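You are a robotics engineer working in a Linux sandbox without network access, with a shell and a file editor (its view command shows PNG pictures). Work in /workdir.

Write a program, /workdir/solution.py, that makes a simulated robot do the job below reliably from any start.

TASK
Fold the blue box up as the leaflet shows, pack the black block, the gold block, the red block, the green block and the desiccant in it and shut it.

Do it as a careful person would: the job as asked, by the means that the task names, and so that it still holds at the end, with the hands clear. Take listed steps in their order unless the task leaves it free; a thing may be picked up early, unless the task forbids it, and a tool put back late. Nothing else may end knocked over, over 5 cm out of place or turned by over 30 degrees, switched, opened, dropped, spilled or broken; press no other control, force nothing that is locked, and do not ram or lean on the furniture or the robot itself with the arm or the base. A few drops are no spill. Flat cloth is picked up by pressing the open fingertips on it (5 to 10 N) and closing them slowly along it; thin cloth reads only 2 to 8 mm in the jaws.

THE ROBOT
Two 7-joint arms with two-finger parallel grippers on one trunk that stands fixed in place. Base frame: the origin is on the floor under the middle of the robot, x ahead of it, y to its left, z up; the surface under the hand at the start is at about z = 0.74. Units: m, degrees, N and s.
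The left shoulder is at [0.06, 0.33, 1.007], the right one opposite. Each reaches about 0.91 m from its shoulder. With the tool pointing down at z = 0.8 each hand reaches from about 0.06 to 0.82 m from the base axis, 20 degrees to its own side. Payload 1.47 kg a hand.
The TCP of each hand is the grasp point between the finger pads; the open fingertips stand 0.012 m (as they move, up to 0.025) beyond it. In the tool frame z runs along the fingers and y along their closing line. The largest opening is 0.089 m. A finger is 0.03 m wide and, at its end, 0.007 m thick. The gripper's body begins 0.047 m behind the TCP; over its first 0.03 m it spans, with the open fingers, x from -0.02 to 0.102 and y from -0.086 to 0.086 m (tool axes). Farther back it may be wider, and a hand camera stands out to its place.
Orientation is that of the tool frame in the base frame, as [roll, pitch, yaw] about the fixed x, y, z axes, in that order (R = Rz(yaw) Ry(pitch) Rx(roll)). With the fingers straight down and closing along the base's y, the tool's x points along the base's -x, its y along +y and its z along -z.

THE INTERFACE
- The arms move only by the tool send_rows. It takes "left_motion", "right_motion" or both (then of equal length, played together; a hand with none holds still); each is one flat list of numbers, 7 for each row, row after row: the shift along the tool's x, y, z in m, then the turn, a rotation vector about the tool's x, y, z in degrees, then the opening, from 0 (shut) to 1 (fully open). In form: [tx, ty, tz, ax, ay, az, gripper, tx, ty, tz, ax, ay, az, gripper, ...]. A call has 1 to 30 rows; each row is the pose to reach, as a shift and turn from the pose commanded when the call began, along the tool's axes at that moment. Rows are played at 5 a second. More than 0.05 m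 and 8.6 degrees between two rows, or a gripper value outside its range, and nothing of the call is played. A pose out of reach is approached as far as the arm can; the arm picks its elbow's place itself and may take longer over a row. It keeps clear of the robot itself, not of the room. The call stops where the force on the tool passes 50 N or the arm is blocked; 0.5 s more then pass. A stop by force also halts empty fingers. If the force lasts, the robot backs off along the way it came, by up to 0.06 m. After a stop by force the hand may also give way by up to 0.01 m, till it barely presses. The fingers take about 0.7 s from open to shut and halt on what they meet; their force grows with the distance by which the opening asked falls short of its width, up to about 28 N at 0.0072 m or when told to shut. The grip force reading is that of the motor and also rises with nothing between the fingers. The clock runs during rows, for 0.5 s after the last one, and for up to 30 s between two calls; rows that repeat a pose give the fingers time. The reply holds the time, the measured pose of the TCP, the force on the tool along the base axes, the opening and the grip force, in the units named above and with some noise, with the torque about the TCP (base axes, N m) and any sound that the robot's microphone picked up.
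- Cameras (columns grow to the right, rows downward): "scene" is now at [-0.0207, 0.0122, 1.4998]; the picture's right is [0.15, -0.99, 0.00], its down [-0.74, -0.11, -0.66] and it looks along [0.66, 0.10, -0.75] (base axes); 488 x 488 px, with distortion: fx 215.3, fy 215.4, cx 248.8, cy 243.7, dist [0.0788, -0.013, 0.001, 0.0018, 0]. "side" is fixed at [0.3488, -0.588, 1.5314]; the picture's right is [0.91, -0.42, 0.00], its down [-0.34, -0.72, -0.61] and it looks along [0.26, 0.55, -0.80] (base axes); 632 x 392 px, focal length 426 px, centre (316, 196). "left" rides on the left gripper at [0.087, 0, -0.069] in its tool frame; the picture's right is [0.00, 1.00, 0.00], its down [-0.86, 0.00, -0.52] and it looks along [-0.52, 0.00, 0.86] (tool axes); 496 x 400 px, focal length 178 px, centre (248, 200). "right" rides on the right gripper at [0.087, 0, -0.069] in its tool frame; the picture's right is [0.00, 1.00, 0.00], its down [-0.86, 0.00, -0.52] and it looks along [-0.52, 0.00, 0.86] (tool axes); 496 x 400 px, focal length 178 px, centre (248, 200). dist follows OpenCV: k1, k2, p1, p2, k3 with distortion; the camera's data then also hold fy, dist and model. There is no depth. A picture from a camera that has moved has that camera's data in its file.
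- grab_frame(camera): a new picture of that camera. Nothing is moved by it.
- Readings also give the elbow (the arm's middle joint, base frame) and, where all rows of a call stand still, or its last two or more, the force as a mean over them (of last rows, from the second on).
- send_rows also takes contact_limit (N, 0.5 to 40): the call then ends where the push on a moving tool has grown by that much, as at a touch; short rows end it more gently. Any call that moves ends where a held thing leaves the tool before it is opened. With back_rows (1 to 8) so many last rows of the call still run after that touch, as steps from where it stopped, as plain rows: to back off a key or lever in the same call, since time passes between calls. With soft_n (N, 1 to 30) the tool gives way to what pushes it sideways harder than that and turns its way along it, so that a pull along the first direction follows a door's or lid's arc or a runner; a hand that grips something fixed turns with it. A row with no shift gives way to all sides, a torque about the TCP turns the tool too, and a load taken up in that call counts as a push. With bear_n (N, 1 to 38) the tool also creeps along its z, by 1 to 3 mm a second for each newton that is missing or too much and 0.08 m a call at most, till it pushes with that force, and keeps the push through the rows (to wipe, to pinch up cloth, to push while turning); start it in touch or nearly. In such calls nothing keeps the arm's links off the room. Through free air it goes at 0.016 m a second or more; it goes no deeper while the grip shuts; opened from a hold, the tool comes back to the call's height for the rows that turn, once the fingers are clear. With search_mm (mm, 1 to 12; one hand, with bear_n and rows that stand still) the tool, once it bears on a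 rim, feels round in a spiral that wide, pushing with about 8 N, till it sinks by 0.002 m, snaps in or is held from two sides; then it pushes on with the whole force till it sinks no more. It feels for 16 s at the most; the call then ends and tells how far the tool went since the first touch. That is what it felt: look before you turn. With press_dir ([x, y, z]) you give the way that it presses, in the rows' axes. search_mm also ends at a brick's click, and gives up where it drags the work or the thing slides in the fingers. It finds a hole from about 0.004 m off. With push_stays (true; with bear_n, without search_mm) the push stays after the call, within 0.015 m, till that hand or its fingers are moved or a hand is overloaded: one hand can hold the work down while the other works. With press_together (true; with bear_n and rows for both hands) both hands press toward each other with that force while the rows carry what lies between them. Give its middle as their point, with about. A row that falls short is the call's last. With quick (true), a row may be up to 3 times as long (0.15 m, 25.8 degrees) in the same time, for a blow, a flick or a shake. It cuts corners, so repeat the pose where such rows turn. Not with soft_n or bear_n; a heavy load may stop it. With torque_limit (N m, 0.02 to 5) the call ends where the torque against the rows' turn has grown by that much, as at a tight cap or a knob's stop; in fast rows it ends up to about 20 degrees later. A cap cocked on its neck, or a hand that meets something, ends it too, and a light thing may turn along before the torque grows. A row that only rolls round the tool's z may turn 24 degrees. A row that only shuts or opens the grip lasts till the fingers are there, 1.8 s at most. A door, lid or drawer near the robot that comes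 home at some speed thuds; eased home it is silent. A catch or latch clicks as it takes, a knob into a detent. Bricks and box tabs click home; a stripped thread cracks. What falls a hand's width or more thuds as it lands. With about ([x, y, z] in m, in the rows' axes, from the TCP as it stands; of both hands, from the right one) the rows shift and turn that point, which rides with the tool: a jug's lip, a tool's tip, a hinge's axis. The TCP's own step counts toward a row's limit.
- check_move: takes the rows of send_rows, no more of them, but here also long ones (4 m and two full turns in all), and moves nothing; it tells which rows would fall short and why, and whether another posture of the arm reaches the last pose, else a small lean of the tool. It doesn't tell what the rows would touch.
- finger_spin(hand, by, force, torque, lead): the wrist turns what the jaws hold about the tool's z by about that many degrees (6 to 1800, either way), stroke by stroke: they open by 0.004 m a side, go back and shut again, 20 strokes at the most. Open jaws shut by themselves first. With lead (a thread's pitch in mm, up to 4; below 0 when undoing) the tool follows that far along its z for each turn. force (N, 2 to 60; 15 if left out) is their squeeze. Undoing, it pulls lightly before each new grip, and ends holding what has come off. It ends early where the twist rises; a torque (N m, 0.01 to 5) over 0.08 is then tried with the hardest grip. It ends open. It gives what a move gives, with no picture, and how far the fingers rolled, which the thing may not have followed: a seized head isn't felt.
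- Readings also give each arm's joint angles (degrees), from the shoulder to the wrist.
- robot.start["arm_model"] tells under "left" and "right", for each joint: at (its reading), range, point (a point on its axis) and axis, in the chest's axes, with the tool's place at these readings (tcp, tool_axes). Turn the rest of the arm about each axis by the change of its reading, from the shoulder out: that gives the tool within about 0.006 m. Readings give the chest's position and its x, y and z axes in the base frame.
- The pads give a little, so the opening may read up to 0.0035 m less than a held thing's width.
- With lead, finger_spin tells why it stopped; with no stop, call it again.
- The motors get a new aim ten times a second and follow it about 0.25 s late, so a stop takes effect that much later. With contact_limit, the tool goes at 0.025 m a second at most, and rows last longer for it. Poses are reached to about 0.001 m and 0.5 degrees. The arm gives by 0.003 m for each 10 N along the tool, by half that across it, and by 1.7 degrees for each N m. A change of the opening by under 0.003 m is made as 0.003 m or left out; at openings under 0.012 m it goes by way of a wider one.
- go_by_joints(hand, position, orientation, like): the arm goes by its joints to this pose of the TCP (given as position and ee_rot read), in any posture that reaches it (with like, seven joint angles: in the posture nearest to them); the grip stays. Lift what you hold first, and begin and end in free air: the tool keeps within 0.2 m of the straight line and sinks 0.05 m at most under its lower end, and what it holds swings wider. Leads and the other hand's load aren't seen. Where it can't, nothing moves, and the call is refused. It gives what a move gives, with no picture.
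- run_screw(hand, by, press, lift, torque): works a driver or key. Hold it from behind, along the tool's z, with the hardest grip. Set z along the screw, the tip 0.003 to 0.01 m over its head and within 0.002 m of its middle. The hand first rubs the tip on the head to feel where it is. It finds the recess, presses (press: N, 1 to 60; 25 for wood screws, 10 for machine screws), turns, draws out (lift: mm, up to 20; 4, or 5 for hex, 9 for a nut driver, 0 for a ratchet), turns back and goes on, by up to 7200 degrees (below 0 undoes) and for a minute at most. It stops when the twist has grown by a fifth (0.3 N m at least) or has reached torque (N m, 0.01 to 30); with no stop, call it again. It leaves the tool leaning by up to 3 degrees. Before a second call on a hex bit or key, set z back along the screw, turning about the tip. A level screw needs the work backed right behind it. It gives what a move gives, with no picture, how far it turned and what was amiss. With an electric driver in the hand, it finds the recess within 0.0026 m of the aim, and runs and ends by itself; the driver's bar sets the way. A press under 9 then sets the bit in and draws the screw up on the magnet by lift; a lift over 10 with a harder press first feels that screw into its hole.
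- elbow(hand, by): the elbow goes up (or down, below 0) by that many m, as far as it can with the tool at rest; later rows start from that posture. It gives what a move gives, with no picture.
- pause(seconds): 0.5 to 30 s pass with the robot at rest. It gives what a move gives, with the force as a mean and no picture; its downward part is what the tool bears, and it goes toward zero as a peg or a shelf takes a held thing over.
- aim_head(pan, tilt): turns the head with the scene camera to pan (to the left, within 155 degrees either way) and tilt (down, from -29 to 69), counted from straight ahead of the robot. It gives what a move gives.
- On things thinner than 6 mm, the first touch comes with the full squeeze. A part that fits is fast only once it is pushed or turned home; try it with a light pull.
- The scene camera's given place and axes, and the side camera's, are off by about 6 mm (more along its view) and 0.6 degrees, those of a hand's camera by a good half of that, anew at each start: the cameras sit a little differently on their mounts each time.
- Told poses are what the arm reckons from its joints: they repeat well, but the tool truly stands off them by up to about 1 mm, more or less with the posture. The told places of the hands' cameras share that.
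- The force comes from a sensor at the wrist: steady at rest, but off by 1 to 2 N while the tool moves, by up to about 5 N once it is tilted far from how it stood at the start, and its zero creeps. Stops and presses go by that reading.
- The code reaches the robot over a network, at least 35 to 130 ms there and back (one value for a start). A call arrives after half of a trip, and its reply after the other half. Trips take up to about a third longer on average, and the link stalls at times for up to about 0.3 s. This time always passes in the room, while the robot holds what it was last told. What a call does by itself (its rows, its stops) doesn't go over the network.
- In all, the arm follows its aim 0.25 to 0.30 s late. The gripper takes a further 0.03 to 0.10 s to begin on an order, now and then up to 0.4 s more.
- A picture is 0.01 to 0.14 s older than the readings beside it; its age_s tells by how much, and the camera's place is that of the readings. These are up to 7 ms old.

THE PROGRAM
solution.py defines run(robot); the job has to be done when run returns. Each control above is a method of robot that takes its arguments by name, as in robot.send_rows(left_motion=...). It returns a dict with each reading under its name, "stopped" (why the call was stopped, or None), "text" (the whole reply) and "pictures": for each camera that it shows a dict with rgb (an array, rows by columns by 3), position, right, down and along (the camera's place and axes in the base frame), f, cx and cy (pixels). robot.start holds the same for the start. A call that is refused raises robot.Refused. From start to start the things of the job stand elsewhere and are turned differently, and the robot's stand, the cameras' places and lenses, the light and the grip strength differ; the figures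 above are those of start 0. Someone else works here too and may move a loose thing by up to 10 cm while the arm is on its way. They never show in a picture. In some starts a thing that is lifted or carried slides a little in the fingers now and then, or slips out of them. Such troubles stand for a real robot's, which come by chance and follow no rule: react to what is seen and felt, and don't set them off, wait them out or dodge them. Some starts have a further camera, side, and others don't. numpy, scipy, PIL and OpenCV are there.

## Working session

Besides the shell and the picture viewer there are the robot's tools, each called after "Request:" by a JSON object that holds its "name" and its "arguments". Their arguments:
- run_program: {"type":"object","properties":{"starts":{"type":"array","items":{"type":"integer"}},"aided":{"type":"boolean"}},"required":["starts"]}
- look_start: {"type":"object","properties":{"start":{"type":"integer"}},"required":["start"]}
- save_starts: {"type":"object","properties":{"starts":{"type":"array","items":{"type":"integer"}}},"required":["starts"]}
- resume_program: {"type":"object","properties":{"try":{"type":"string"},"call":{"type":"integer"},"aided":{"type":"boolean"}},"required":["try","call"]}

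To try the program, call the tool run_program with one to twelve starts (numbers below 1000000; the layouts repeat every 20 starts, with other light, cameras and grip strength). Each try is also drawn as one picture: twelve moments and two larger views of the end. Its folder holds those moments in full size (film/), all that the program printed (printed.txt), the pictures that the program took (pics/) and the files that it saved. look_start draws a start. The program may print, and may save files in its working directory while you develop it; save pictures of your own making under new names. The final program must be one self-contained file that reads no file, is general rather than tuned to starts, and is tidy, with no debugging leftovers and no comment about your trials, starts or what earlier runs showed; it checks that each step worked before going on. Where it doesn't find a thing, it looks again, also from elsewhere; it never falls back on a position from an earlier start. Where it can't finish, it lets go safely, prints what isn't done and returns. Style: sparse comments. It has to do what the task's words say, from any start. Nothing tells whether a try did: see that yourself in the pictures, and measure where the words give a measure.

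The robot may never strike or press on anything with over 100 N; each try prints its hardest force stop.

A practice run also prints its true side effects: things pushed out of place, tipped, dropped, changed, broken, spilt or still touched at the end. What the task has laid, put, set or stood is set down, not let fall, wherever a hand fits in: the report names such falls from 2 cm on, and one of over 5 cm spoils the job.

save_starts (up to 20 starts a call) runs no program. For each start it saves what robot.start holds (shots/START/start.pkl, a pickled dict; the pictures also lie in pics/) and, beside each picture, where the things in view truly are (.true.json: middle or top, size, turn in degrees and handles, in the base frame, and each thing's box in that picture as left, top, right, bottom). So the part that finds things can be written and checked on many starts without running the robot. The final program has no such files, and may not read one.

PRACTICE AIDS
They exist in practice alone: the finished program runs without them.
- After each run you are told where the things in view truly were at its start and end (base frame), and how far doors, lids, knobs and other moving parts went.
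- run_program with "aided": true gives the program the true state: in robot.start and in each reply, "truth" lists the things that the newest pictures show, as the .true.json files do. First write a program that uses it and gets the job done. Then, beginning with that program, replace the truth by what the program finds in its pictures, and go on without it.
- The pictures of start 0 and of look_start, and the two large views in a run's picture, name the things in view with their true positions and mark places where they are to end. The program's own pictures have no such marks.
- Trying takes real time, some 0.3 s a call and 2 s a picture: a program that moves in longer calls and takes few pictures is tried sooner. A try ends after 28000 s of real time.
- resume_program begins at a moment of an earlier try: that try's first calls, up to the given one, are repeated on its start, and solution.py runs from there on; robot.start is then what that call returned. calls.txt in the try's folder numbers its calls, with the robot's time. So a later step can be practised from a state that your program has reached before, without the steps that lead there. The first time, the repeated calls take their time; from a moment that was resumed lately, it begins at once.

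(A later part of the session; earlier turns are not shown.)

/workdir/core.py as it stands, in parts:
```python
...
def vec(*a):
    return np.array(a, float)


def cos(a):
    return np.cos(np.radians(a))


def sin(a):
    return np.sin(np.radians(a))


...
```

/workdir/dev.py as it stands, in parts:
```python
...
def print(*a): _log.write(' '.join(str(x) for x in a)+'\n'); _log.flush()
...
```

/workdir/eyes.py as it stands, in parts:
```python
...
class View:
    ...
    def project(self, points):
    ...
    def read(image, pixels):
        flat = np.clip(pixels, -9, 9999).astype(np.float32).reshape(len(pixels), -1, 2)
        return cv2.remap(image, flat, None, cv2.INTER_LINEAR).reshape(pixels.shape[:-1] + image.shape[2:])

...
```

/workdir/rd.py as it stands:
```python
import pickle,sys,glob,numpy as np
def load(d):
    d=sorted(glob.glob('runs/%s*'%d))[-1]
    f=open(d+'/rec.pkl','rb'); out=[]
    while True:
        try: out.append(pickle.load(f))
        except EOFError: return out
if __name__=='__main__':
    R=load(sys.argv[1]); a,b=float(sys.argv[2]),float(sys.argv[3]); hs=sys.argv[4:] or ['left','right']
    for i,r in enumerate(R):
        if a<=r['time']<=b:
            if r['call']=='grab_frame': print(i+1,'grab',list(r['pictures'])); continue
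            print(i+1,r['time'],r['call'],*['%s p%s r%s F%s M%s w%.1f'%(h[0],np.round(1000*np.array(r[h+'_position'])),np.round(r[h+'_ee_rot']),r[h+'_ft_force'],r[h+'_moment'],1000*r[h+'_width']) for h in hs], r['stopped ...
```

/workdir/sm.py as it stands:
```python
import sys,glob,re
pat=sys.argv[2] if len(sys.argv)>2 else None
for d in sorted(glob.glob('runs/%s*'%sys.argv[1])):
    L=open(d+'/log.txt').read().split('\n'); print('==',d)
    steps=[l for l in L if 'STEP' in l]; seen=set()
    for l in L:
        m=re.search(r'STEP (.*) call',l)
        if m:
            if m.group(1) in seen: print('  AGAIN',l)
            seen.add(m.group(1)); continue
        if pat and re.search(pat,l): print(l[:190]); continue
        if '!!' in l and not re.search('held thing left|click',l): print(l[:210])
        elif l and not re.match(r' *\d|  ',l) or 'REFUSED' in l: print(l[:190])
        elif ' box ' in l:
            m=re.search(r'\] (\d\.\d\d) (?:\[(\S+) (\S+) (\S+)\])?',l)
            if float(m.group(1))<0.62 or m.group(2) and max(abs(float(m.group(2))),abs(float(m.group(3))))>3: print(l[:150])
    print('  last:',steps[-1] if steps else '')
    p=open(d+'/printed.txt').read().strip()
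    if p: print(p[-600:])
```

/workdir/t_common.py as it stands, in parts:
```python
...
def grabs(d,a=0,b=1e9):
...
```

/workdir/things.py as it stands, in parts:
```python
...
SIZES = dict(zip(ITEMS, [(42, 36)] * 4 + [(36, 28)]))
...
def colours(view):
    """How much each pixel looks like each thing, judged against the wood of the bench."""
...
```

View /workdir/v/a.png

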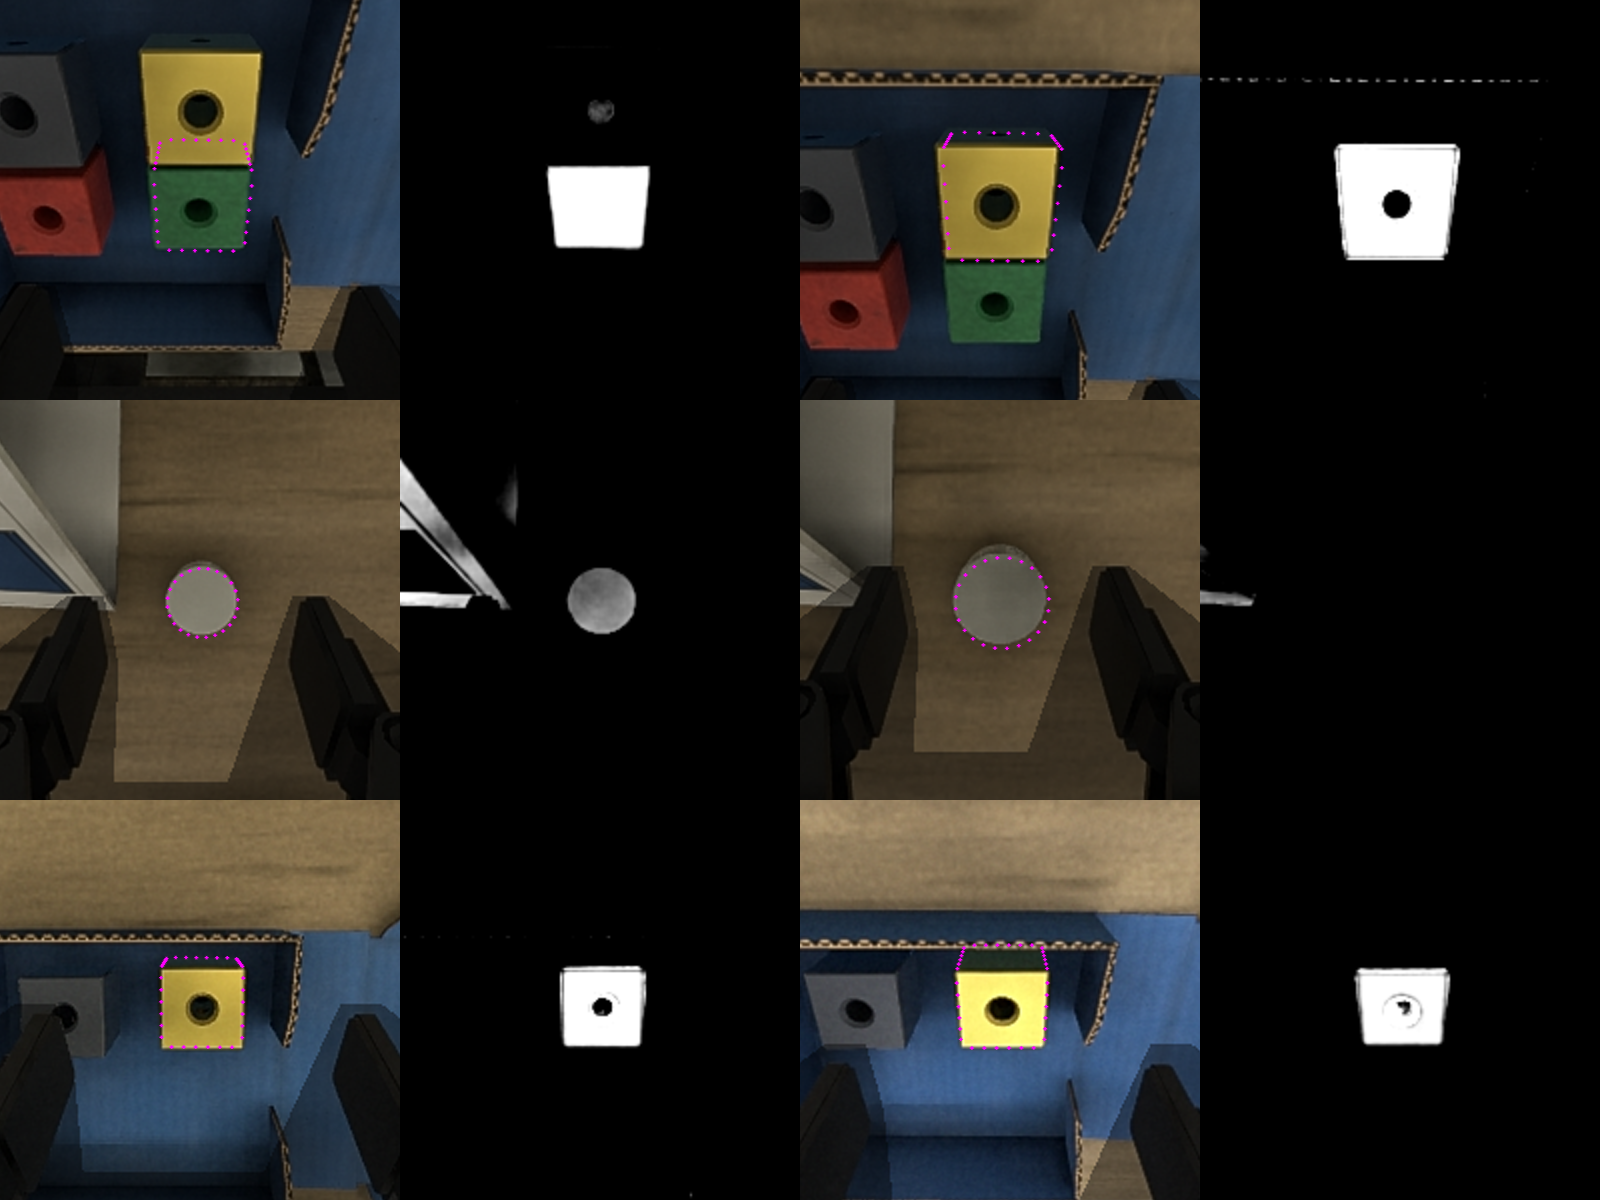

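```bash
cd /workdir && cat > t7.py <<'E'
from t_common import *
for d in sys.argv[1:]:
    vs=grabs(d); print(d)
    for n in ('desiccant','black block'):
      out=[]
      for v in vs:
        if n in v.fresh:
            p=1000*vec(*v.T[n]['centre'])+Z*SIZES[n][1]/2
            dist=np.linalg.norm(p-v.told[0])
            if dist>420 : continue
            pts=p+np.array([(13*cos(a),13*sin(a),0) for a in range(0,360,30)])
            px=v.project(pts)
            if v.read(v.free,px).min()<0.9: continue
            red,g,blue=np.log((v.rgb+8)/(v.wood+8)).astype(np.float32).transpose(2,0,1)
            w=colours(v)['wood']*v.free
            light=cv2.GaussianBlur(w*g,(0,0),20)/(cv2.GaussianBlur(w,(0,0),20)+0.02)
            m=[np.median(v.read(i,px)) for i in (red-g,blue-g,g,g-light)]
            out.append((dist,*m,v.t))
      out=np.array(out)
      for lo,hi in ((0,135),(135,200),(200,420)):
        o=out[(out[:,0]>lo)&(out[:,0]<=hi)]
        if len(o): print('  ',n[:5],lo,len(o),*['%s %.2f %.2f %.2f |'%(k,*np.percentile(o[:,i+1],(10,50,90))) for i,k in enumerate(('r','b','g','rel'))])
E
python3 t7.py 058_start1 058_start2 058_start5 058_start9 058_start11 058_start13
```

```text
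058_start1
   desic 135 6 r -0.15 -0.15 -0.15 | b 0.24 0.24 0.24 | g 0.31 0.49 0.53 | rel 0.39 0.53 0.58 |
   desic 200 27 r -0.59 -0.14 -0.14 | b 0.23 0.24 0.67 | g -0.40 0.49 0.60 | rel -0.33 0.54 0.65 |
   black 0 2 r -0.18 -0.18 -0.18 | b 0.34 0.34 0.34 | g -0.49 -0.36 -0.23 | rel -0.48 -0.33 -0.18 |
   black 135 8 r -0.18 -0.18 -0.18 | b 0.33 0.34 0.35 | g -0.55 -0.47 -0.23 | rel -0.53 -0.40 -0.11 |
   black 200 34 r -0.61 -0.18 -0.17 | b 0.33 0.34 0.69 | g -0.63 -0.33 -0.25 | rel -0.51 -0.19 -0.13 |
058_start2
   desic 135 27 r -0.15 -0.15 -0.14 | b 0.22 0.23 0.23 | g 0.09 0.28 0.38 | rel 0.40 0.46 0.58 |
   desic 200 23 r -0.60 -0.15 -0.14 | b 0.24 0.24 0.67 | g -0.37 0.48 0.61 | rel -0.36 0.64 0.66 |
   black 135 18 r -0.18 -0.18 -0.17 | b 0.34 0.34 0.34 | g -0.63 -0.57 -0.43 | rel -0.59 -0.54 -0.24 |
   black 200 74 r -0.19 -0.18 -0.17 | b 0.34 0.34 0.35 | g -0.67 -0.47 -0.33 | rel -0.47 -0.30 -0.17 |
058_start5
   desic 135 3 r -0.15 -0.15 -0.15 | b 0.23 0.24 0.24 | g 0.48 0.56 0.59 | rel 0.47 0.60 0.61 |
   desic 200 18 r -0.61 -0.15 -0.14 | b 0.23 0.24 0.67 | g -0.37 0.61 0.77 | rel -0.30 0.62 0.73 |
   black 0 1 r -0.17 -0.17 -0.17 | b 0.32 0.32 0.32 | g -0.43 -0.43 -0.43 | rel -0.27 -0.27 -0.27 |
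   black 135 5 r -0.18 -0.17 -0.17 | b 0.32 0.33 0.33 | g -0.48 -0.42 -0.34 | rel -0.46 -0.35 -0.17 |
   black 200 24 r -0.62 -0.17 -0.17 | b 0.32 0.33 0.68 | g -0.50 -0.33 -0.21 | rel -0.33 -0.21 -0.11 |
058_start9
   desic 135 4 r -0.15 -0.14 -0.14 | b 0.25 0.25 0.26 | g 0.55 0.64 0.74 | rel 0.58 0.64 0.65 |
   desic 200 19 r -0.61 -0.15 -0.14 | b 0.25 0.26 0.68 | g -0.23 0.44 0.70 | rel -0.17 0.61 0.68 |
   black 135 6 r -0.18 -0.18 -0.17 | b 0.33 0.34 0.35 | g -0.90 -0.58 -0.39 | rel -0.49 -0.41 -0.33 |
   black 200 23 r -0.61 -0.18 -0.17 | b 0.32 0.35 0.70 | g -0.60 -0.32 -0.14 | rel -0.36 -0.23 -0.01 |
058_start11
   desic 0 1 r -0.14 -0.14 -0.14 | b 0.25 0.25 0.25 | g 0.52 0.52 0.52 | rel 0.63 0.63 0.63 |
   desic 135 4 r -0.15 -0.15 -0.15 | b 0.24 0.25 0.25 | g 0.35 0.47 0.62 | rel 0.49 0.55 0.62 |
   desic 200 26 r -0.61 -0.15 -0.14 | b 0.24 0.25 0.68 | g -0.45 0.45 0.62 | rel -0.39 0.54 0.69 |
   black 135 9 r -0.18 -0.18 -0.17 | b 0.34 0.34 0.34 | g -0.65 -0.58 -0.51 | rel -0.62 -0.42 -0.32 |
   black 200 27 r -0.62 -0.18 -0.17 | b 0.33 0.34 0.69 | g -0.73 -0.44 -0.27 | rel -0.53 -0.31 -0.08 |
058_start13
   desic 135 6 r -0.15 -0.15 -0.15 | b 0.24 0.24 0.24 | g 0.31 0.49 0.53 | rel 0.39 0.53 0.58 |
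   desic 200 27 r -0.59 -0.14 -0.14 | b 0.23 0.24 0.67 | g -0.40 0.49 0.60 | rel -0.33 0.54 0.65 |
   black 0 2 r -0.18 -0.18 -0.18 | b 0.34 0.34 0.34 | g -0.49 -0.36 -0.23 | rel -0.48 -0.33 -0.18 |
   black 135 8 r -0.18 -0.18 -0.18 | b 0.33 0.34 0.35 | g -0.55 -0.47 -0.23 | rel -0.53 -0.40 -0.11 |
   black 200 34 r -0.61 -0.18 -0.17 | b 0.33 0.34 0.69 | g -0.63 -0.33 -0.25 | rel -0.51 -0.19 -0.13 |
```

```bash
cd /workdir && sed -i "s|d=sorted(glob.glob('runs/%s\*'%d))\[-1\]|d=(glob.glob('runs/%s'%d) or sorted(glob.glob('runs/%s*'%d)))[-1]|" rd.py && grep -h -i "click" runs/058*/log.txt | cut -c1-200; sed -n 1,400p runs/058_start5/log.txt | cut -c1-210
```

```text
   !! 357.6 ['heard: click, click']
   !! 346.4 ['heard: click, click']
   !! 419.8 ['heard: click, click']
   !! 339.0 ['heard: click, click']
   !! 371.4 ['heard: click, click']
   !! 345.4 ['heard: click, click']
  5.9 unwind left [67 -39 -39] [-3.0 6.4 -0.3 99 0.0 75 -93]
   !! 9.7 ['right hand out of reach, approached as far as the arm can: row 11 (row 11: joint 7 at its end (1 is at the shoulder); short by 0.017 m and 8.0 degrees)']
 16.6 unwind right [-48 -15.9 15.0] [-3.8 6.1 0.5 98 -0.1 76 -93]
 30.2 survey 0.93 [-1.7 -3.0 -4.9 0.1 -0.2 0.3] [-5.8 -0.4 4.3 0.0 0.4 -0.2]
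    black 0.84 [638 52] [-1.7 -0.0 -0.9]
    gold  0.81 [627 135] [-1.1 -0.8 -0.1]
    red b 0.97 [659 324] [-0.3 -1.8 -0.2]
    green 0.93 [644 -15.9] [-0.0 -0.9 -0.3]
    desic 0.97 [615 -116] [-0.3 -0.7 -0.0]
 30.2 STEP folding the near side call 16 real 44 cpu 4
 39.3  box [475 199 -13.6] 0.74 [-0.9 -0.7 0.4]
 49.5  box [475 204 -13.2] 0.67 [1.0 1.7 0.8]
 56.4   floor 0.7 [1.9 5.0]
 64.9   lift [45 0.6] [15.1 9.0] -0:15 4:11 10:14 18:14 27:16
 77.3   lift [45 0.6] [14.2 4.1] 7:15 13:14 21:15 29:17 40:15 55:13
 82.6   over l[-29 -0.0 27] F[-6.6 0.1 12.7] w33 FS=0 NS=144
 98.6  box [481 203 -13.9] 0.85 [-0.3 -0.9 0.1] NS=84/ NFE=-14/-12 NBE=-14/-12
 98.6 STEP making room call 60 real 155 cpu 6
 98.6 room [481 203 -13.9] 49.9 [428 153 0.0] 1.5 edge 268.0
103.8  box [480 203 -13.8] 0.89 [-0.9 -1.1 0.2]
112.4   slid l[-111 -110 21] F[0.1 -0.3 1.3] w3
118.0  box [428 153 -0.5] 0.89 [-0.4 -1.0 -0.5]
118.0 room [428 153 -0.5] 0.1 [428 153 0.0] 0.0 edge 268.0
118.0 STEP folding the far side call 72 real 185 cpu 8
123.1 unwind left [12.3 -16.8 -3.3] [-7.7 10.0 4.7 111 -1.1 59 -92]
130.4  box [428 153 -0.5] 0.89 [-0.4 -1.2 -0.5]
139.7  box [429 154 -0.5] 0.86 [-0.2 -1.2 -0.5]
145.1   floor -0.0 [-0.3 2.9]
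152.3   lift [46 4.2] [13.9 0.5] 5:14 13:14 21:13 26:13
164.0   lift [45 7.7] [13.4 1.3] 16:13 24:13 32:13 39:13 48:11 52:9
172.8   over l[36 -0.5 24] F[7.1 -0.1 11.3] w33 FS=147 NS=85
189.8  box [427 155 0.2] 0.89 [-0.4 -1.4 0.2] FS=88/ FFE=-17/-16 FBE=-17/-16
189.8 STEP folding the front ears call 120 real 302 cpu 9
195.5 unwind left [-0.9 -16.1 8.9] [-5.1 9.7 1.8 111 -0.5 59 -93]
203.0  box [426 155 0.2] 0.80 [-0.6 -0.6 0.2]
210.1  box [427 156 0.2] 0.73 [-0.4 0.0 0.2]
220.6   over l[-47 65 12.0] F[0.2 0.5 0.2] w0 NFE=143
234.3   over l[45 65 11.7] F[-0.5 0.6 0.8] w0 FFE=138
243.4  box [427 155 -0.0] 0.89 [0.1 -1.2 -0.0] FFE=81/79 NS=81/ NFE=84/82
243.4 STEP folding the back ears call 152 real 384 cpu 11
247.3  box [427 155 -0.1] 0.82 [0.5 -1.3 -0.1] NFE=85/82
255.4  box [427 155 0.1] 0.88 [-0.9 -0.7 0.1] NFE=86/82
266.0   over r[-57 -52 11.7] F[0.7 -0.0 0.2] w0 NBE=166
279.3   over r[55 -51 11.4] F[-0.6 0.2 0.0] w0 FBE=160
288.5  box [427 155 -0.1] 0.87 [-0.8 -0.2 -0.1] FBE=93/92 NBE=96/95
288.5 STEP rolling the front wall call 182 real 473 cpu 12
293.5 unwind left [-15.1 -18.3 22] [-3.8 9.8 0.5 111 -0.3 59 -3.4]
295.8  box [427 155 0.0] 0.84 [-0.5 0.3 0.0]
305.3  box [429 158 0.2] 0.72 [0.7 -0.1 0.2]
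310.8   floor 0.1 [-0.1 3.2]
319.8   lift [52 0.8] [10.3 2.7] 1:10 9:9 20:10 29:10 38:10 45:7
331.2   lift [51 3.1] [16.0 2.2] 19:16 30:14 39:12 50:9 53:6
335.1   grip l[0.5 135 33] F[-0.4 4.0 4.2] w3 FW=-0 WT=86 IW=4
341.8   up l[0.4 85 82] F[-5.5 3.4 15.5] w3 FW=88 WT=13 IW=-10
357.2   roll165 l[-0.1 73 57] F[0.6 0.3 4.2] w47 FW=81 WT=73 IW=8
359.7   roll195 l[0.1 66 40] F[0.3 -0.5 3.3] w48 FW=88 WT=89 IW=11
362.2   roll225 l[0.2 71 29] F[-0.0 -0.1 5.7] w37 FW=88 WT=94 IW=35
366.9   pinch l[-0.2 84 8.8] F[-1.0 1.0 4.1] w9 FW=90 WT=71 IW=109
   !! 371.4 ['heard: click, click']
373.6   seat l[-0.3 79 52] F[-11.0 0.2 23] w0 FW=90 WT=90 IW=89
381.6  box [429 158 -0.2] 0.94 [-0.4 -0.5 -0.2] FW=87/89 WT=59/91 IW=78/88 FS=88/ FFE=90/90 NS=89/ NFE=90/90
381.6 STEP raising the back wall call 245 real 671 cpu 13
387.1  box [428 157 -0.3] 0.85 [-0.6 -0.9 -0.3] FW=91/89 WT=59/91 IW=78/88
394.3  box [429 157 -0.2] 0.89 [-0.2 -1.0 -0.2] WT=59/91 IW=78/88
398.8   floor 1.2 [-0.6 2.0]
411.9   lift [251 1.0] [3.9 2.5] -0:4 6:7 12:5 18:5 24:5 29:3 33:3
416.2  box [429 158 -0.2] 0.86 [-0.2 -0.1 -0.2] WT=59/91 IW=78/89 lid=7/
428.6   grip r[1.2 -233 186] F[-1.2 -2.0 1.1] w3 flap=-4
436.5   up r[0.8 -30 233] F[-2.7 -0.6 0.3] w3 flap=-5
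450.5  box [429 157 0.1] 0.82 [-1.0 -1.0 0.1] FW=86/89 WT=60/90 IW=78/89 BW=36/ lid=13/15 flap=4/-1
450.5 STEP bending the far wing call 285 real 861 cpu 18
459.7 unwind right [-59 -22 90] [-4.4 8.5 1.1 109 -0.2 62 -2.8]
462.4  box [429 155 -0.1] 0.85 [-1.3 -2.6 -0.1] FW=90/89 WT=57/90 IW=77/89 FBE=94/
473.3  box [429 157 0.8] 0.80 [-1.2 -0.4 0.8] WT=57/90 IW=77/89 NBE=94/95
480.6   grip r[110 -207 118] F[1.2 -1.9 1.3] w3 FW=0
489.5   up r[85 -184 138] F[0.4 -1.8 1.7] w3 flap=-1 FW=80
502.6  box [430 156 0.3] 0.85 [-0.9 -0.5 0.3] WT=58/90 IW=77/89 FW=40/40
502.6 STEP bending the near wing call 315 real 969 cpu 21
509.1  box [430 155 0.3] 0.85 [-1.1 -2.0 0.3] WT=55/90 IW=77/89
519.6  box [430 156 0.7] 0.78 [-0.8 -1.2 0.7] WT=55/90 IW=77/89
525.9   grip r[-109 -211 113] F[0.3 -2.8 2.3] w3 NW=-0
534.0   up r[-83 -188 134] F[-0.7 -1.4 1.4] w3 flap=-1 NW=79
546.9  box [430 156 0.5] 0.91 [-0.9 -0.7 0.5] WT=55/90 IW=77/89 NW=40/40
546.9 STEP bending the flap call 343 real 1078 cpu 24
553.3  box [430 155 0.2] 0.88 [-0.6 -2.2 0.2] WT=55/90 IW=77/89
560.6  box [431 155 0.7] 0.84 [-0.4 -1.4 0.7] WT=55/90 IW=77/89
566.4   grip r[-1.0 -266 156] F[0.7 -2.6 1.8] w3 flap=-1
572.9   over r[-1.5 -259 18.2] F[-0.2 -1.3 2.0] w32 FS=90 NS=89 flap=153
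586.5  box [431 155 0.4] 0.91 [0.0 -1.1 0.4] WT=55/90 IW=77/89 BW=2/ lid=5/4 flap=89/89
586.5 STEP packing the black block call 368 real 1165 cpu 27
586.5   plan left [1.4 67 0.0 26 -0.7 8.0 70]
593.2 unwind left [15.6 -16.3 -6.8] [-3.3 9.8 0.0 111 -0.2 59 -2.7]
    black 1.00 [641 52] [0.9 -0.4 0.1]
    black 0.92 [641 52] [1.0 0.3 -0.6]
605.0   grip l[209 -104 16.0] F[-0.1 -0.2 -4.5] w42
610.3   carried l[38 32 77] F[-0.2 -0.2 -4.5] w42
618.3   down -5 l[44 31 17.1] F[-0.8 0.3 5.6] w42
    black 1.00 [474 185] [0.3 -1.4 -0.3]
627.2  box [431 155 0.3] 0.89 [0.3 -1.1 0.3] WT=55/90 IW=77/89
627.2 STEP packing the gold block call 394 real 1243 cpu 28
627.2   plan left [6.3 -5.5 25 26 3.5 8.0 215]
632.0 unwind left [1.9 -15.4 6.1] [-2.8 9.8 -0.7 111 0.3 59 -3.6]
    gold  1.00 [628 135] [-0.4 -1.2 0.5]
    gold  1.00 [628 135] [0.1 -1.5 0.2]
643.7   grip l[200 -23 18.4] F[0.3 0.3 -0.4] w42
647.7   carried l[41 -39 78] F[-0.4 -0.2 -4.8] w42
654.6   down -3 l[48 -38 21] F[-0.2 0.7 7.1] w42
    black 0.67 [475 184] [0.8 -2.2 -0.1]
    gold  0.72 [471 116] [-4.0 -0.7 0.3]
664.7  box [431 155 0.4] 0.88 [0.2 -1.1 0.4] WT=56/90 IW=77/89
664.7 STEP packing the red block call 419 real 1314 cpu 29
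664.7   plan left [1.5 -24 15.0 26 -1.0 8.0 175]
670.8 unwind left [41 -17.7 -31] [-3.2 9.7 0.0 111 0.0 59 -3.1]
    red b 1.00 [660 324] [0.5 -1.7 -0.4]
    red b 1.00 [660 324] [0.9 -2.0 -0.2]
681.9   grip l[232 167 17.5] F[-0.2 -0.1 -4.4] w42
687.8   carried l[-7.3 31 78] F[0.1 -0.4 -4.5] w42
695.7   down -5 l[-0.3 30 18.3] F[-0.4 0.7 6.8] w42
    black 1.00 [473 185] [-0.7 -0.9 -0.7]
    gold  0.64 [476 115] [0.6 -1.6 -0.1]
    red b 0.78 [426 185] [0.2 -0.2 0.5]
704.2  box [431 155 0.4] 0.88 [-0.1 -1.1 0.4] WT=56/90 IW=77/89
704.2 STEP packing the green block call 445 real 1388 cpu 30
704.2   plan left [6.0 89 -5.0 26 3.8 8.0 45]
709.1 unwind left [21 -15.2 -11.6] [-2.9 9.8 -0.5 111 -0.1 59 -3.0]
    green 1.00 [644 -16.8] [0.1 -1.8 -0.2]
    green 1.00 [644 -16.3] [0.2 -1.3 -0.2]
722.0   grip l[211 -174 14.9] F[0.1 0.1 -4.5] w42
728.5   carried l[-11.3 -38 75] F[0.0 0.1 -4.4] w42
737.6   down -8 l[-3.0 -38 15.3] F[-2.5 1.8 8.5] w42
    black 0.96 [474 183] [-0.3 -2.6 -0.3]
    gold  0.64 [474 116] [-1.4 -0.8 -1.0]
    red b 0.75 [426 184] [-0.5 -0.7 -0.1]
    green 0.50 [433 115] [0.9 -0.6 0.8]
    green 0.56 [430 115] [-1.8 -0.8 -0.4]
747.3  box [431 155 0.4] 0.90 [0.1 -1.0 0.4] WT=56/90 IW=77/89
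747.3 STEP packing the desiccant call 473 real 1479 cpu 31
747.3   plan right [9.3 0.0 15.0 26 6.0 8.0 67]
    desic 1.00 [615 -115] [-0.1 -0.4 -0.0]
    desic 0.96 [615 -115] [-0.0 -0.0 -0.0]
760.8   grip r[186 -271 13.9] F[0.1 0.2 -0.1] w36
768.0   carried r[-49 -4.0 73] F[0.1 0.1 0.0] w36
776.0   down -5 r[-45 -3.2 14.7] F[-0.6 -1.0 3.4] w36
    black 0.83 [473 186] [-0.5 0.4 -0.2]
    gold  0.89 [476 116] [0.8 -1.5 0.1]
    red b 0.86 [425 186] [-0.8 0.6 1.4]
    green 0.81 [433 115] [0.8 -0.8 -1.3]
    desic 1.00 [383 151] [0.1 0.4 -0.0]
783.9  box [431 155 0.4] 0.89 [0.2 -1.0 0.4] WT=56/90 IW=77/89
783.9 STEP turning the lid over call 498 real 1555 cpu 33
788.4 unwind left [0.9 -15.6 7.2] [-3.7 9.9 0.5 111 -0.3 59 -2.9]
796.5  box [431 154 0.5] 0.78 [-0.1 -2.1 0.5]
802.2   squeeze l[92 -231 39] F[5.0 -0.7 0.0] w0 r[-91 -229 38] F[-5.4 0.9 0.2] w0 BW=1 lid=5 flap=89 FW=91 NW=93
806.0   a70 l[90 -118 146] F[3.6 0.6 0.2] w0 r[-91 -117 146] F[-3.8 -0.8 0.1] w0 BW=55 lid=16 flap=89 FW=95 NW=93
809.5   a110 l[90 -25 136] F[3.5 -0.4 0.7] w0 r[-90 -23 136] F[-3.2 -0.3 0.2] w0 lid=24 flap=89 FW=95 NW=93
811.8   a135 l[90 7.7 105] F[3.3 -0.3 0.4] w0 r[-91 10.6 105] F[-3.5 -0.9 0.6] w0 lid=41 flap=89 FW=95 NW=93
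814.0   a156 l[91 23 68] F[3.4 -1.3 0.9] w0 r[-90 26 68] F[-3.3 -0.8 0.1] w0 lid=62 flap=89 FW=95 NW=94
820.5  box [431 155 0.5] 0.57 [0.1 -1.2 0.5] FW=86/89 WT=57/90 IW=77/89 BW=91/ lid=61/61 FW=88/88 NW=88/87
820.5 STEP shutting the lid call 517 real 1651 cpu 38
828.7 unwind left [-2.3 -16.6 10.2] [-6.7 10.0 3.4 111 -0.4 59 -5.0]
835.6  box [433 152 0.5] 0.77 [1.5 -3.8 0.5] WT=57/90 IW=77/89 BW=95/ lid=55/61 FFE=86/90
842.2   a158 l[0.1 85 82] F[-0.3 0.5 0.2] w0 r[-0.3 23 98] F[-0.0 -0.4 1.1] w0 lid=66 flap=91 FW=88 NW=87
843.7   a160 l[-0.2 77 73] F[0.6 1.0 0.0] w0 r[-0.1 24 95] F[-0.2 -1.5 1.5] w0 lid=68 flap=106 FW=88 NW=87
845.1   a164 l[0.3 78 62] F[0.2 1.4 -0.7] w0 r[-0.1 27 88] F[-0.5 -2.1 2.7] w0 lid=72 flap=109 FW=88 NW=87
846.4   a168 l[-0.1 80 60] F[-0.1 1.6 -1.4] w0 r[-0.2 29 80] F[-0.9 -2.0 3.7] w0 lid=76 flap=111 FW=88 NW=87
847.7   a172 l[-0.1 83 59] F[0.1 2.6 -2.4] w0 r[-0.1 31 73] F[-1.0 -2.6 5.2] w0 lid=79 flap=108 FW=88 NW=88
850.0   a176 r[-0.2 31 63] F[0.1 0.9 1.9] w0 lid=85 flap=94 FW=88 NW=88
851.2   a179 r[-0.2 31 57] F[-0.2 0.9 1.5] w0 lid=88 flap=92 FW=88 NW=88
852.3   a180 r[-0.1 32 54] F[-0.7 0.0 2.8] w0 lid=89 flap=91 FW=88 NW=88
853.4   a182 r[-0.4 32 52] F[-0.7 -0.4 3.6] w0 lid=90 flap=90 FW=88 NW=88
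864.0  box [432 156 0.4] 0.73 [0.6 -0.3 0.4] FW=84/89 WT=59/90 IW=78/89 BW=90/91 lid=90/91 NS=89/
The box is folded, packed and shut.
```

```bash
cd /workdir && grep -h -E "floor|lift|STEP (fold|roll|rais)|: " runs/058_start13/log.txt | head -24 | cut -c1-200; echo; grep -h -E "floor|lift" runs/058_start{1,2,9,11}/log.txt | cut -c1-150; python3 sm.py 058 | cut -c1-200 | head -90
```

```text
 25.5 STEP folding the near side call 16 real 38 cpu 5
 54.4   floor 1.6 [1.0 3.3]
 58.7   lift [38 3.2] [6.4 10.6] 2:7 9:0
 64.9   lift [36 3.5] [1.9 3.1] 4:2 14:-0
 71.2   lift [36 3.5] [2.2 3.5] 4:2 13:0
 77.5   lift [36 3.6] [2.7 3.7] 4:3 13:0
folding the near side: a panel didn't come up
 83.8 STEP folding the near side call 55 real 132 cpu 7
103.3   floor 1.8 [0.3 3.8]
111.9   lift [46 0.4] [18.4 14.1] -2:18 2:12 10:13 19:14 27:17
125.0   lift [46 0.5] [18.4 7.3] 5:19 12:15 21:15 30:16 42:13 53:12
168.6 STEP folding the far side call 110 real 281 cpu 10
194.6   floor -0.2 [-0.5 2.5]
202.0   lift [45 3.7] [13.9 0.2] 5:14 12:13 20:13 27:12
214.5   lift [45 7.0] [13.1 1.0] 16:13 24:12 32:12 40:13 48:11 53:9
240.9 STEP folding the front ears call 158 real 395 cpu 12
292.9 STEP folding the back ears call 189 real 494 cpu 13
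341.3 STEP rolling the front wall call 220 real 593 cpu 14
357.5   floor 1.0 [-0.2 1.6]
366.6   lift [51 1.1] [8.2 3.6] 0:8 7:8 17:10 26:10 35:9 46:7
377.5   lift [51 3.2] [12.9 2.4] 19:13 28:10 37:11 47:7 54:6
   !! 409.1 ['stopped in row 3 (left hand): the held thing left the tool; the commanded pose is now the measured one']
   !! 419.8 ['heard: click, click']
431.7 STEP raising the back wall call 280 real 814 cpu 16

 57.6   floor 1.0 [1.0 6.1]
 66.2   lift [44 -0.0] [18.4 10.1] -1:18 5:11 12:15 21:12 27:15
 78.7   lift [44 0.2] [19.0 3.9] 6:19 14:15 24:15 32:16 43:12 56:9
132.8   floor 0.0 [-0.8 3.0]
139.7   lift [45 4.1] [14.2 0.0] 5:14 12:13 20:12 26:13
151.5   lift [45 7.3] [12.6 1.1] 15:12 23:14 31:13 40:12 48:11 52:9
296.4   floor -0.2 [-0.0 2.3]
305.6   lift [52 0.2] [13.2 1.8] 0:13 10:8 20:11 29:10 38:10 46:7
315.8   lift [51 2.7] [17.4 2.3] 19:17 30:16 39:14 50:11
390.6   floor 0.3 [0.2 3.9]
403.9   lift [252 0.3] [7.1 1.6] -0:7 5:4 11:6 17:5 23:6 29:4 33:4
 51.7   floor 1.1 [1.2 6.3]
 60.1   lift [47 0.5] [18.0 12.7] -1:18 3:12 9:14 18:14 26:16
 72.4   lift [45 0.7] [16.6 4.9] 6:17 14:14 21:15 29:15 40:15 53:12
124.5   floor -0.2 [0.1 2.5]
131.1   lift [46 4.5] [15.1 -0.7] 6:15 13:13 22:12 27:12
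142.7   lift [46 8.1] [13.8 1.3] 17:14 25:13 33:13 42:11 50:10 52:9
280.4   floor -0.6 [0.9 5.8]
289.6   lift [52 0.4] [7.7 5.4] 1:8 7:8 16:10 24:10 34:11 46:7
300.3   lift [51 0.4] [10.3 2.3] 17:11 26:12 37:11 47:9 53:6
367.6   floor 1.2 [0.6 2.2]
380.6   lift [253 1.0] [6.6 1.1] -0:7 6:6 12:6 17:4 23:6 29:5 33:3
393.1   floor 0.3 [0.5 3.9]
404.3   lift [253 2.7] [6.7 1.1] 5:7 11:8 17:7 23:7 29:6 33:5
 47.3   floor -0.1 [0.3 2.8]
 55.6   lift [46 0.0] [19.7 11.1] 0:20 3:12 9:15 18:15 27:16
 67.4   lift [46 -0.4] [19.0 6.9] 6:20 13:15 22:16 30:17 43:14 57:8
132.3   floor -0.1 [-0.7 2.6]
138.7   lift [45 3.2] [13.6 -0.5] 4:14 12:13 21:12 26:12
150.2   lift [45 8.0] [13.4 1.1] 17:13 24:13 33:13 41:11 49:10 53:9
285.7   floor -0.7 [1.0 5.4]
294.4   lift [51 0.1] [7.2 3.3] 1:7 8:8 17:10 26:10 35:10 46:8
304.8   lift [51 1.5] [10.6 2.3] 19:11 27:12 38:11 47:9 54:7
379.4   floor -1.3 [-0.6 3.7]
392.0   lift [253 -0.3] [6.3 3.1] 0:6 6:6 12:6 17:5 23:6 29:4 33:4
 50.1   floor 0.2 [0.0 3.6]
 58.0   lift [47 -0.1] [18.4 4.7] -0:18 6:14 13:14 23:14 27:15
 69.5   lift [46 1.4] [17.9 2.4] 8:18 17:14 25:16 34:16 45:11 54:9
134.7   floor -0.4 [-0.8 1.8]
141.0   lift [46 3.4] [14.8 -0.4] 5:15 12:13 20:13 26:13
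152.5   lift [46 7.4] [13.0 1.0] 16:13 22:13 31:14 39:13 47:10 52:9
290.3   floor 0.3 [0.3 3.8]
298.8   lift [51 0.5] [7.0 4.2] 0:7 7:10 16:9 26:11 36:10 45:8
309.0   lift [51 2.2] [12.5 1.7] 18:12 27:11 37:12 47:9 53:6
378.7   floor -0.4 [-0.1 1.8]
391.1   lift [251 0.3] [5.9 2.5] 0:6 6:6 12:6 18:5 23:4 29:5 33:4
== runs/058_start1
   !! 3.6 ['left hand out of reach, approached as far as the arm can: row 10 (row 10: joint 7 at its end (1 is at the shoulder); short by 0.007 m and 7.0 degrees)']
   !! 808.9 ['right hand out of reach, approached as far as the arm can: row 5 (row 5: joint 2, 4 at its end (1 is at the shoulder); short by 0.005 m and 4.0 degrees)']
   !! 826.2 ['right hand out of reach, approached as far as the arm can: row 2 (row 2: joint 1 at its end (1 is at the shoulder); short by 0.007 m and 0.0 degrees)']
turning the lid over: a hand fell short of its aim
  AGAIN 831.5 STEP turning the lid over call 515 real 1761 cpu 37
875.5  box [382 157 -4.7] 0.59 [0.3 0.2 0.3] FW=84/89 WT=60/94 IW=78/85 BW=91/ lid=61/61 FW=88/88 NW=88/88
The box is folded, packed and shut.
  last: 875.5 STEP shutting the lid call 535 real 1877 cpu 41
== runs/058_start11
  AGAIN 746.2 STEP packing the gold block call 506 real 1576 cpu 34
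839.2  box [415 -69 -1.7] 0.55 [-2.4 0.0 0.3] FW=82/89 WT=110/92 IW=79/88 BW=91/ lid=59/60 FS=85/ FW=88/88 NFE=79/90 NW=88/87
855.3  box [418 -70 -1.9] 0.54 [1.0 -1.3 0.1] FW=85/89 WT=109/92 IW=79/88 FS=88/ FFE=85/90 NFE=81/90
shutting the lid: the box is not as expected
  AGAIN 861.8 STEP shutting the lid call 584 real 1848 cpu 47
873.8  box [418 -70 -1.9] 0.56 [1.1 -1.2 0.1] FW=85/89 WT=109/92 IW=79/88 FFE=85/90 NFE=81/90
The box is folded, packed and shut.
  last: 861.8 STEP shutting the lid call 584 real 1848 cpu 47
== runs/058_start13
folding the near side: a panel didn't come up
  AGAIN  83.8 STEP folding the near side call 55 real 132 cpu 7
526.2  box [432 -53 -1.1] 0.69 [-3.3 -1.0 -0.1] FW=94/89 WT=25/93 IW=120/86
  AGAIN 841.7 STEP packing the gold block call 540 real 1697 cpu 36
  AGAIN 883.7 STEP packing the desiccant call 571 real 1780 cpu 38
964.9  box [436 -54 -1.1] 0.52 [-0.4 1.0 -0.1] FW=93/89 WT=39/93 IW=125/86 BW=91/ lid=60/61 flap=93/89 FW=88/88 NW=88/87
The box is folded, packed and shut.
  last: 976.3 STEP shutting the lid call 632 real 1981 cpu 48
== runs/058_start2
   !! 7.9 ['right hand out of reach, approached as far as the arm can: row 10 (row 10: joint 7 at its end (1 is at the shoulder); short by 0.002 m and 8.0 degrees)']
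  AGAIN 731.0 STEP packing the green block call 473 real 1566 cpu 33
packing the green block: the green block doesn't show clearly
  AGAIN 791.9 STEP packing the green block call 526 real 1689 cpu 40
packing the green block: the green block doesn't show clearly
packing the desiccant: the desiccant doesn't show clearly
  AGAIN 936.4 STEP packing the desiccant call 634 real 1969 cpu 56
packing the desiccant: the desiccant doesn't show clearly
  AGAIN 1017.9 STEP packing the desiccant call 697 real 2111 cpu 67
1142.8  box [482 -149 -0.4] 0.60 [0.2 0.8 0.6] FW=84/89 WT=61/90 IW=67/90 BW=91/ lid=61/62 FW=88/88 NW=88/87
1155.2  box [484 -151 -0.5] 0.58 [1.8 -0.7 0.5] FW=85/89 WT=62/90 IW=67/90
The box is folded, packed and shut.
  last: 1142.8 STEP shutting the lid call 780 real 2363 cpu 79
== runs/058_start5
   !! 9.7 ['right hand out of reach, approached as far as the arm can: row 11 (row 11: joint 7 at its end (1 is at the shoulder); short by 0.017 m and 8.0 degrees)']
820.5  box [431 155 0.5] 0.57 [0.1 -1.2 0.5] FW=86/89 WT=57/90 IW=77/89 BW=91/ lid=61/61 FW=88/88 NW=88/87
835.6  box [433 152 0.5] 0.77 [1.5 -3.8 0.5] WT=57/90 IW=77/89 BW=95/ lid=55/61 FFE=86/90
The box is folded, packed and shut.
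  last: 820.5 STEP shutting the lid call 517 real 1651 cpu 38
== runs/058_start9
766.3  box [492 47 1.0] 0.44 [-1.1 -0.5 -0.0] WT=44/94 IW=122/85 BW=93/ lid=58/60 flap=92/87 FW=88/88 NW=88/88
The box is folded, packed and shut.
  last: 780.5 STEP shutting the lid call 517 real 1683 cpu 41
```

```bash
cd /workdir && python3 rd.py 058_start13 50 59 left | cut -c1-170;  python3 rd.py 058_start13 50 59 right | cut -c1-170; python3 - <<'E'
from rd import *
for r in load('058_start13'):
    if 50<r['time']<59 or 100<r['time']<108: print(r['time'], r['left_position'], r['right_position'], r['left_ft_force'], r['right_ft_force'])
E
```

```text
33 51.5 send_rows l p[454. -20. 765.] r[149.   4.  15.] F[-5.2, 7.5, 36.1] M[-0.06, -0.39, 0.06] w0.0 
34 53.1 send_rows l p[454. -20. 765.] r[149.   4.  15.] F[-5.2, 7.4, 36.0] M[-0.07, -0.39, 0.07] w0.0 
35 54.4 send_rows l p[454. -20. 765.] r[149.   4.  15.] F[-5.0, 7.4, 35.9] M[-0.08, -0.39, 0.07] w0.0 
36 55.7 send_rows l p[454. -20. 765.] r[149.   4.  15.] F[-5.0, 7.2, 35.8] M[-0.07, -0.41, 0.09] w0.0 
37 57.4 send_rows l p[454. -20. 765.] r[149.   4.  15.] F[-4.5, 7.0, 35.2] M[-0.08, -0.4, 0.08] w0.0 
38 58.7 send_rows l p[454. -20. 765.] r[149.   4.  15.] F[-4.8, 7.1, 35.8] M[-0.06, -0.39, 0.05] w0.0 
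33 51.5 send_rows r p[320. -92. 836.] r[172.   0. 106.] F[0.0, 0.0, -0.1] M[0.01, 0.01, 0.0] w44.0 
34 53.1 send_rows r p[320. -92. 772.] r[172.  -0. 106.] F[-0.1, 0.2, -0.3] M[-0.01, 0.0, 0.0] w44.0 
35 54.4 send_rows r p[319. -92. 767.] r[172.   0. 106.] F[-1.0, -0.3, 3.0] M[-0.05, 0.06, -0.02] w44.4 
36 55.7 send_rows r p[324. -91. 768.] r[172.  -0. 106.] F[0.0, 0.1, 0.1] M[-0.01, 0.01, 0.0] w44.0 
37 57.4 send_rows r p[335. -86. 769.] r[173.   0. 107.] F[-6.2, -1.9, 10.3] M[-0.08, 0.39, 0.02] w45.6 
38 58.7 send_rows r p[341. -85. 773.] r[172.  -0. 106.] F[-0.1, -0.2, 0.0] M[0.03, 0.0, 0.0] w44.0 
51.5 [0.4537, -0.02, 0.7651] [0.32, -0.0922, 0.836] [-5.2, 7.5, 36.1] [0.0, 0.0, -0.1]
53.1 [0.4537, -0.0201, 0.7651] [0.3196, -0.0922, 0.7723] [-5.2, 7.4, 36.0] [-0.1, 0.2, -0.3]
54.4 [0.4538, -0.0201, 0.7651] [0.3193, -0.0918, 0.7672] [-5.0, 7.4, 35.9] [-1.0, -0.3, 3.0]
55.7 [0.4538, -0.0201, 0.7651] [0.3238, -0.0907, 0.7675] [-5.0, 7.2, 35.8] [0.0, 0.1, 0.1]
57.4 [0.4538, -0.0202, 0.7651] [0.3354, -0.0856, 0.7692] [-4.5, 7.0, 35.2] [-6.2, -1.9, 10.3]
58.7 [0.4539, -0.0202, 0.7651] [0.3407, -0.0853, 0.7733] [-4.8, 7.1, 35.8] [-0.1, -0.2, 0.0]
100.2 [0.446, -0.0126, 0.7649] [0.3147, -0.0874, 0.8363] [1.7, 2.1, 29.2] [-0.1, -0.1, -0.1]
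101.9 [0.446, -0.0126, 0.7649] [0.3146, -0.087, 0.7724] [1.6, 1.9, 29.2] [0.1, 0.2, 0.0]
103.3 [0.4459, -0.0126, 0.7649] [0.3139, -0.0867, 0.767] [1.6, 1.9, 29.0] [0.4, -1.8, 3.8]
104.6 [0.4459, -0.0126, 0.7649] [0.3179, -0.0857, 0.7671] [2.0, 1.8, 28.6] [-0.3, -0.3, 0.6]
106.8 [0.446, -0.0126, 0.7649] [0.3229, -0.083, 0.7659] [2.4, 1.5, 28.4] [-16.7, -7.8, 14.1]
```

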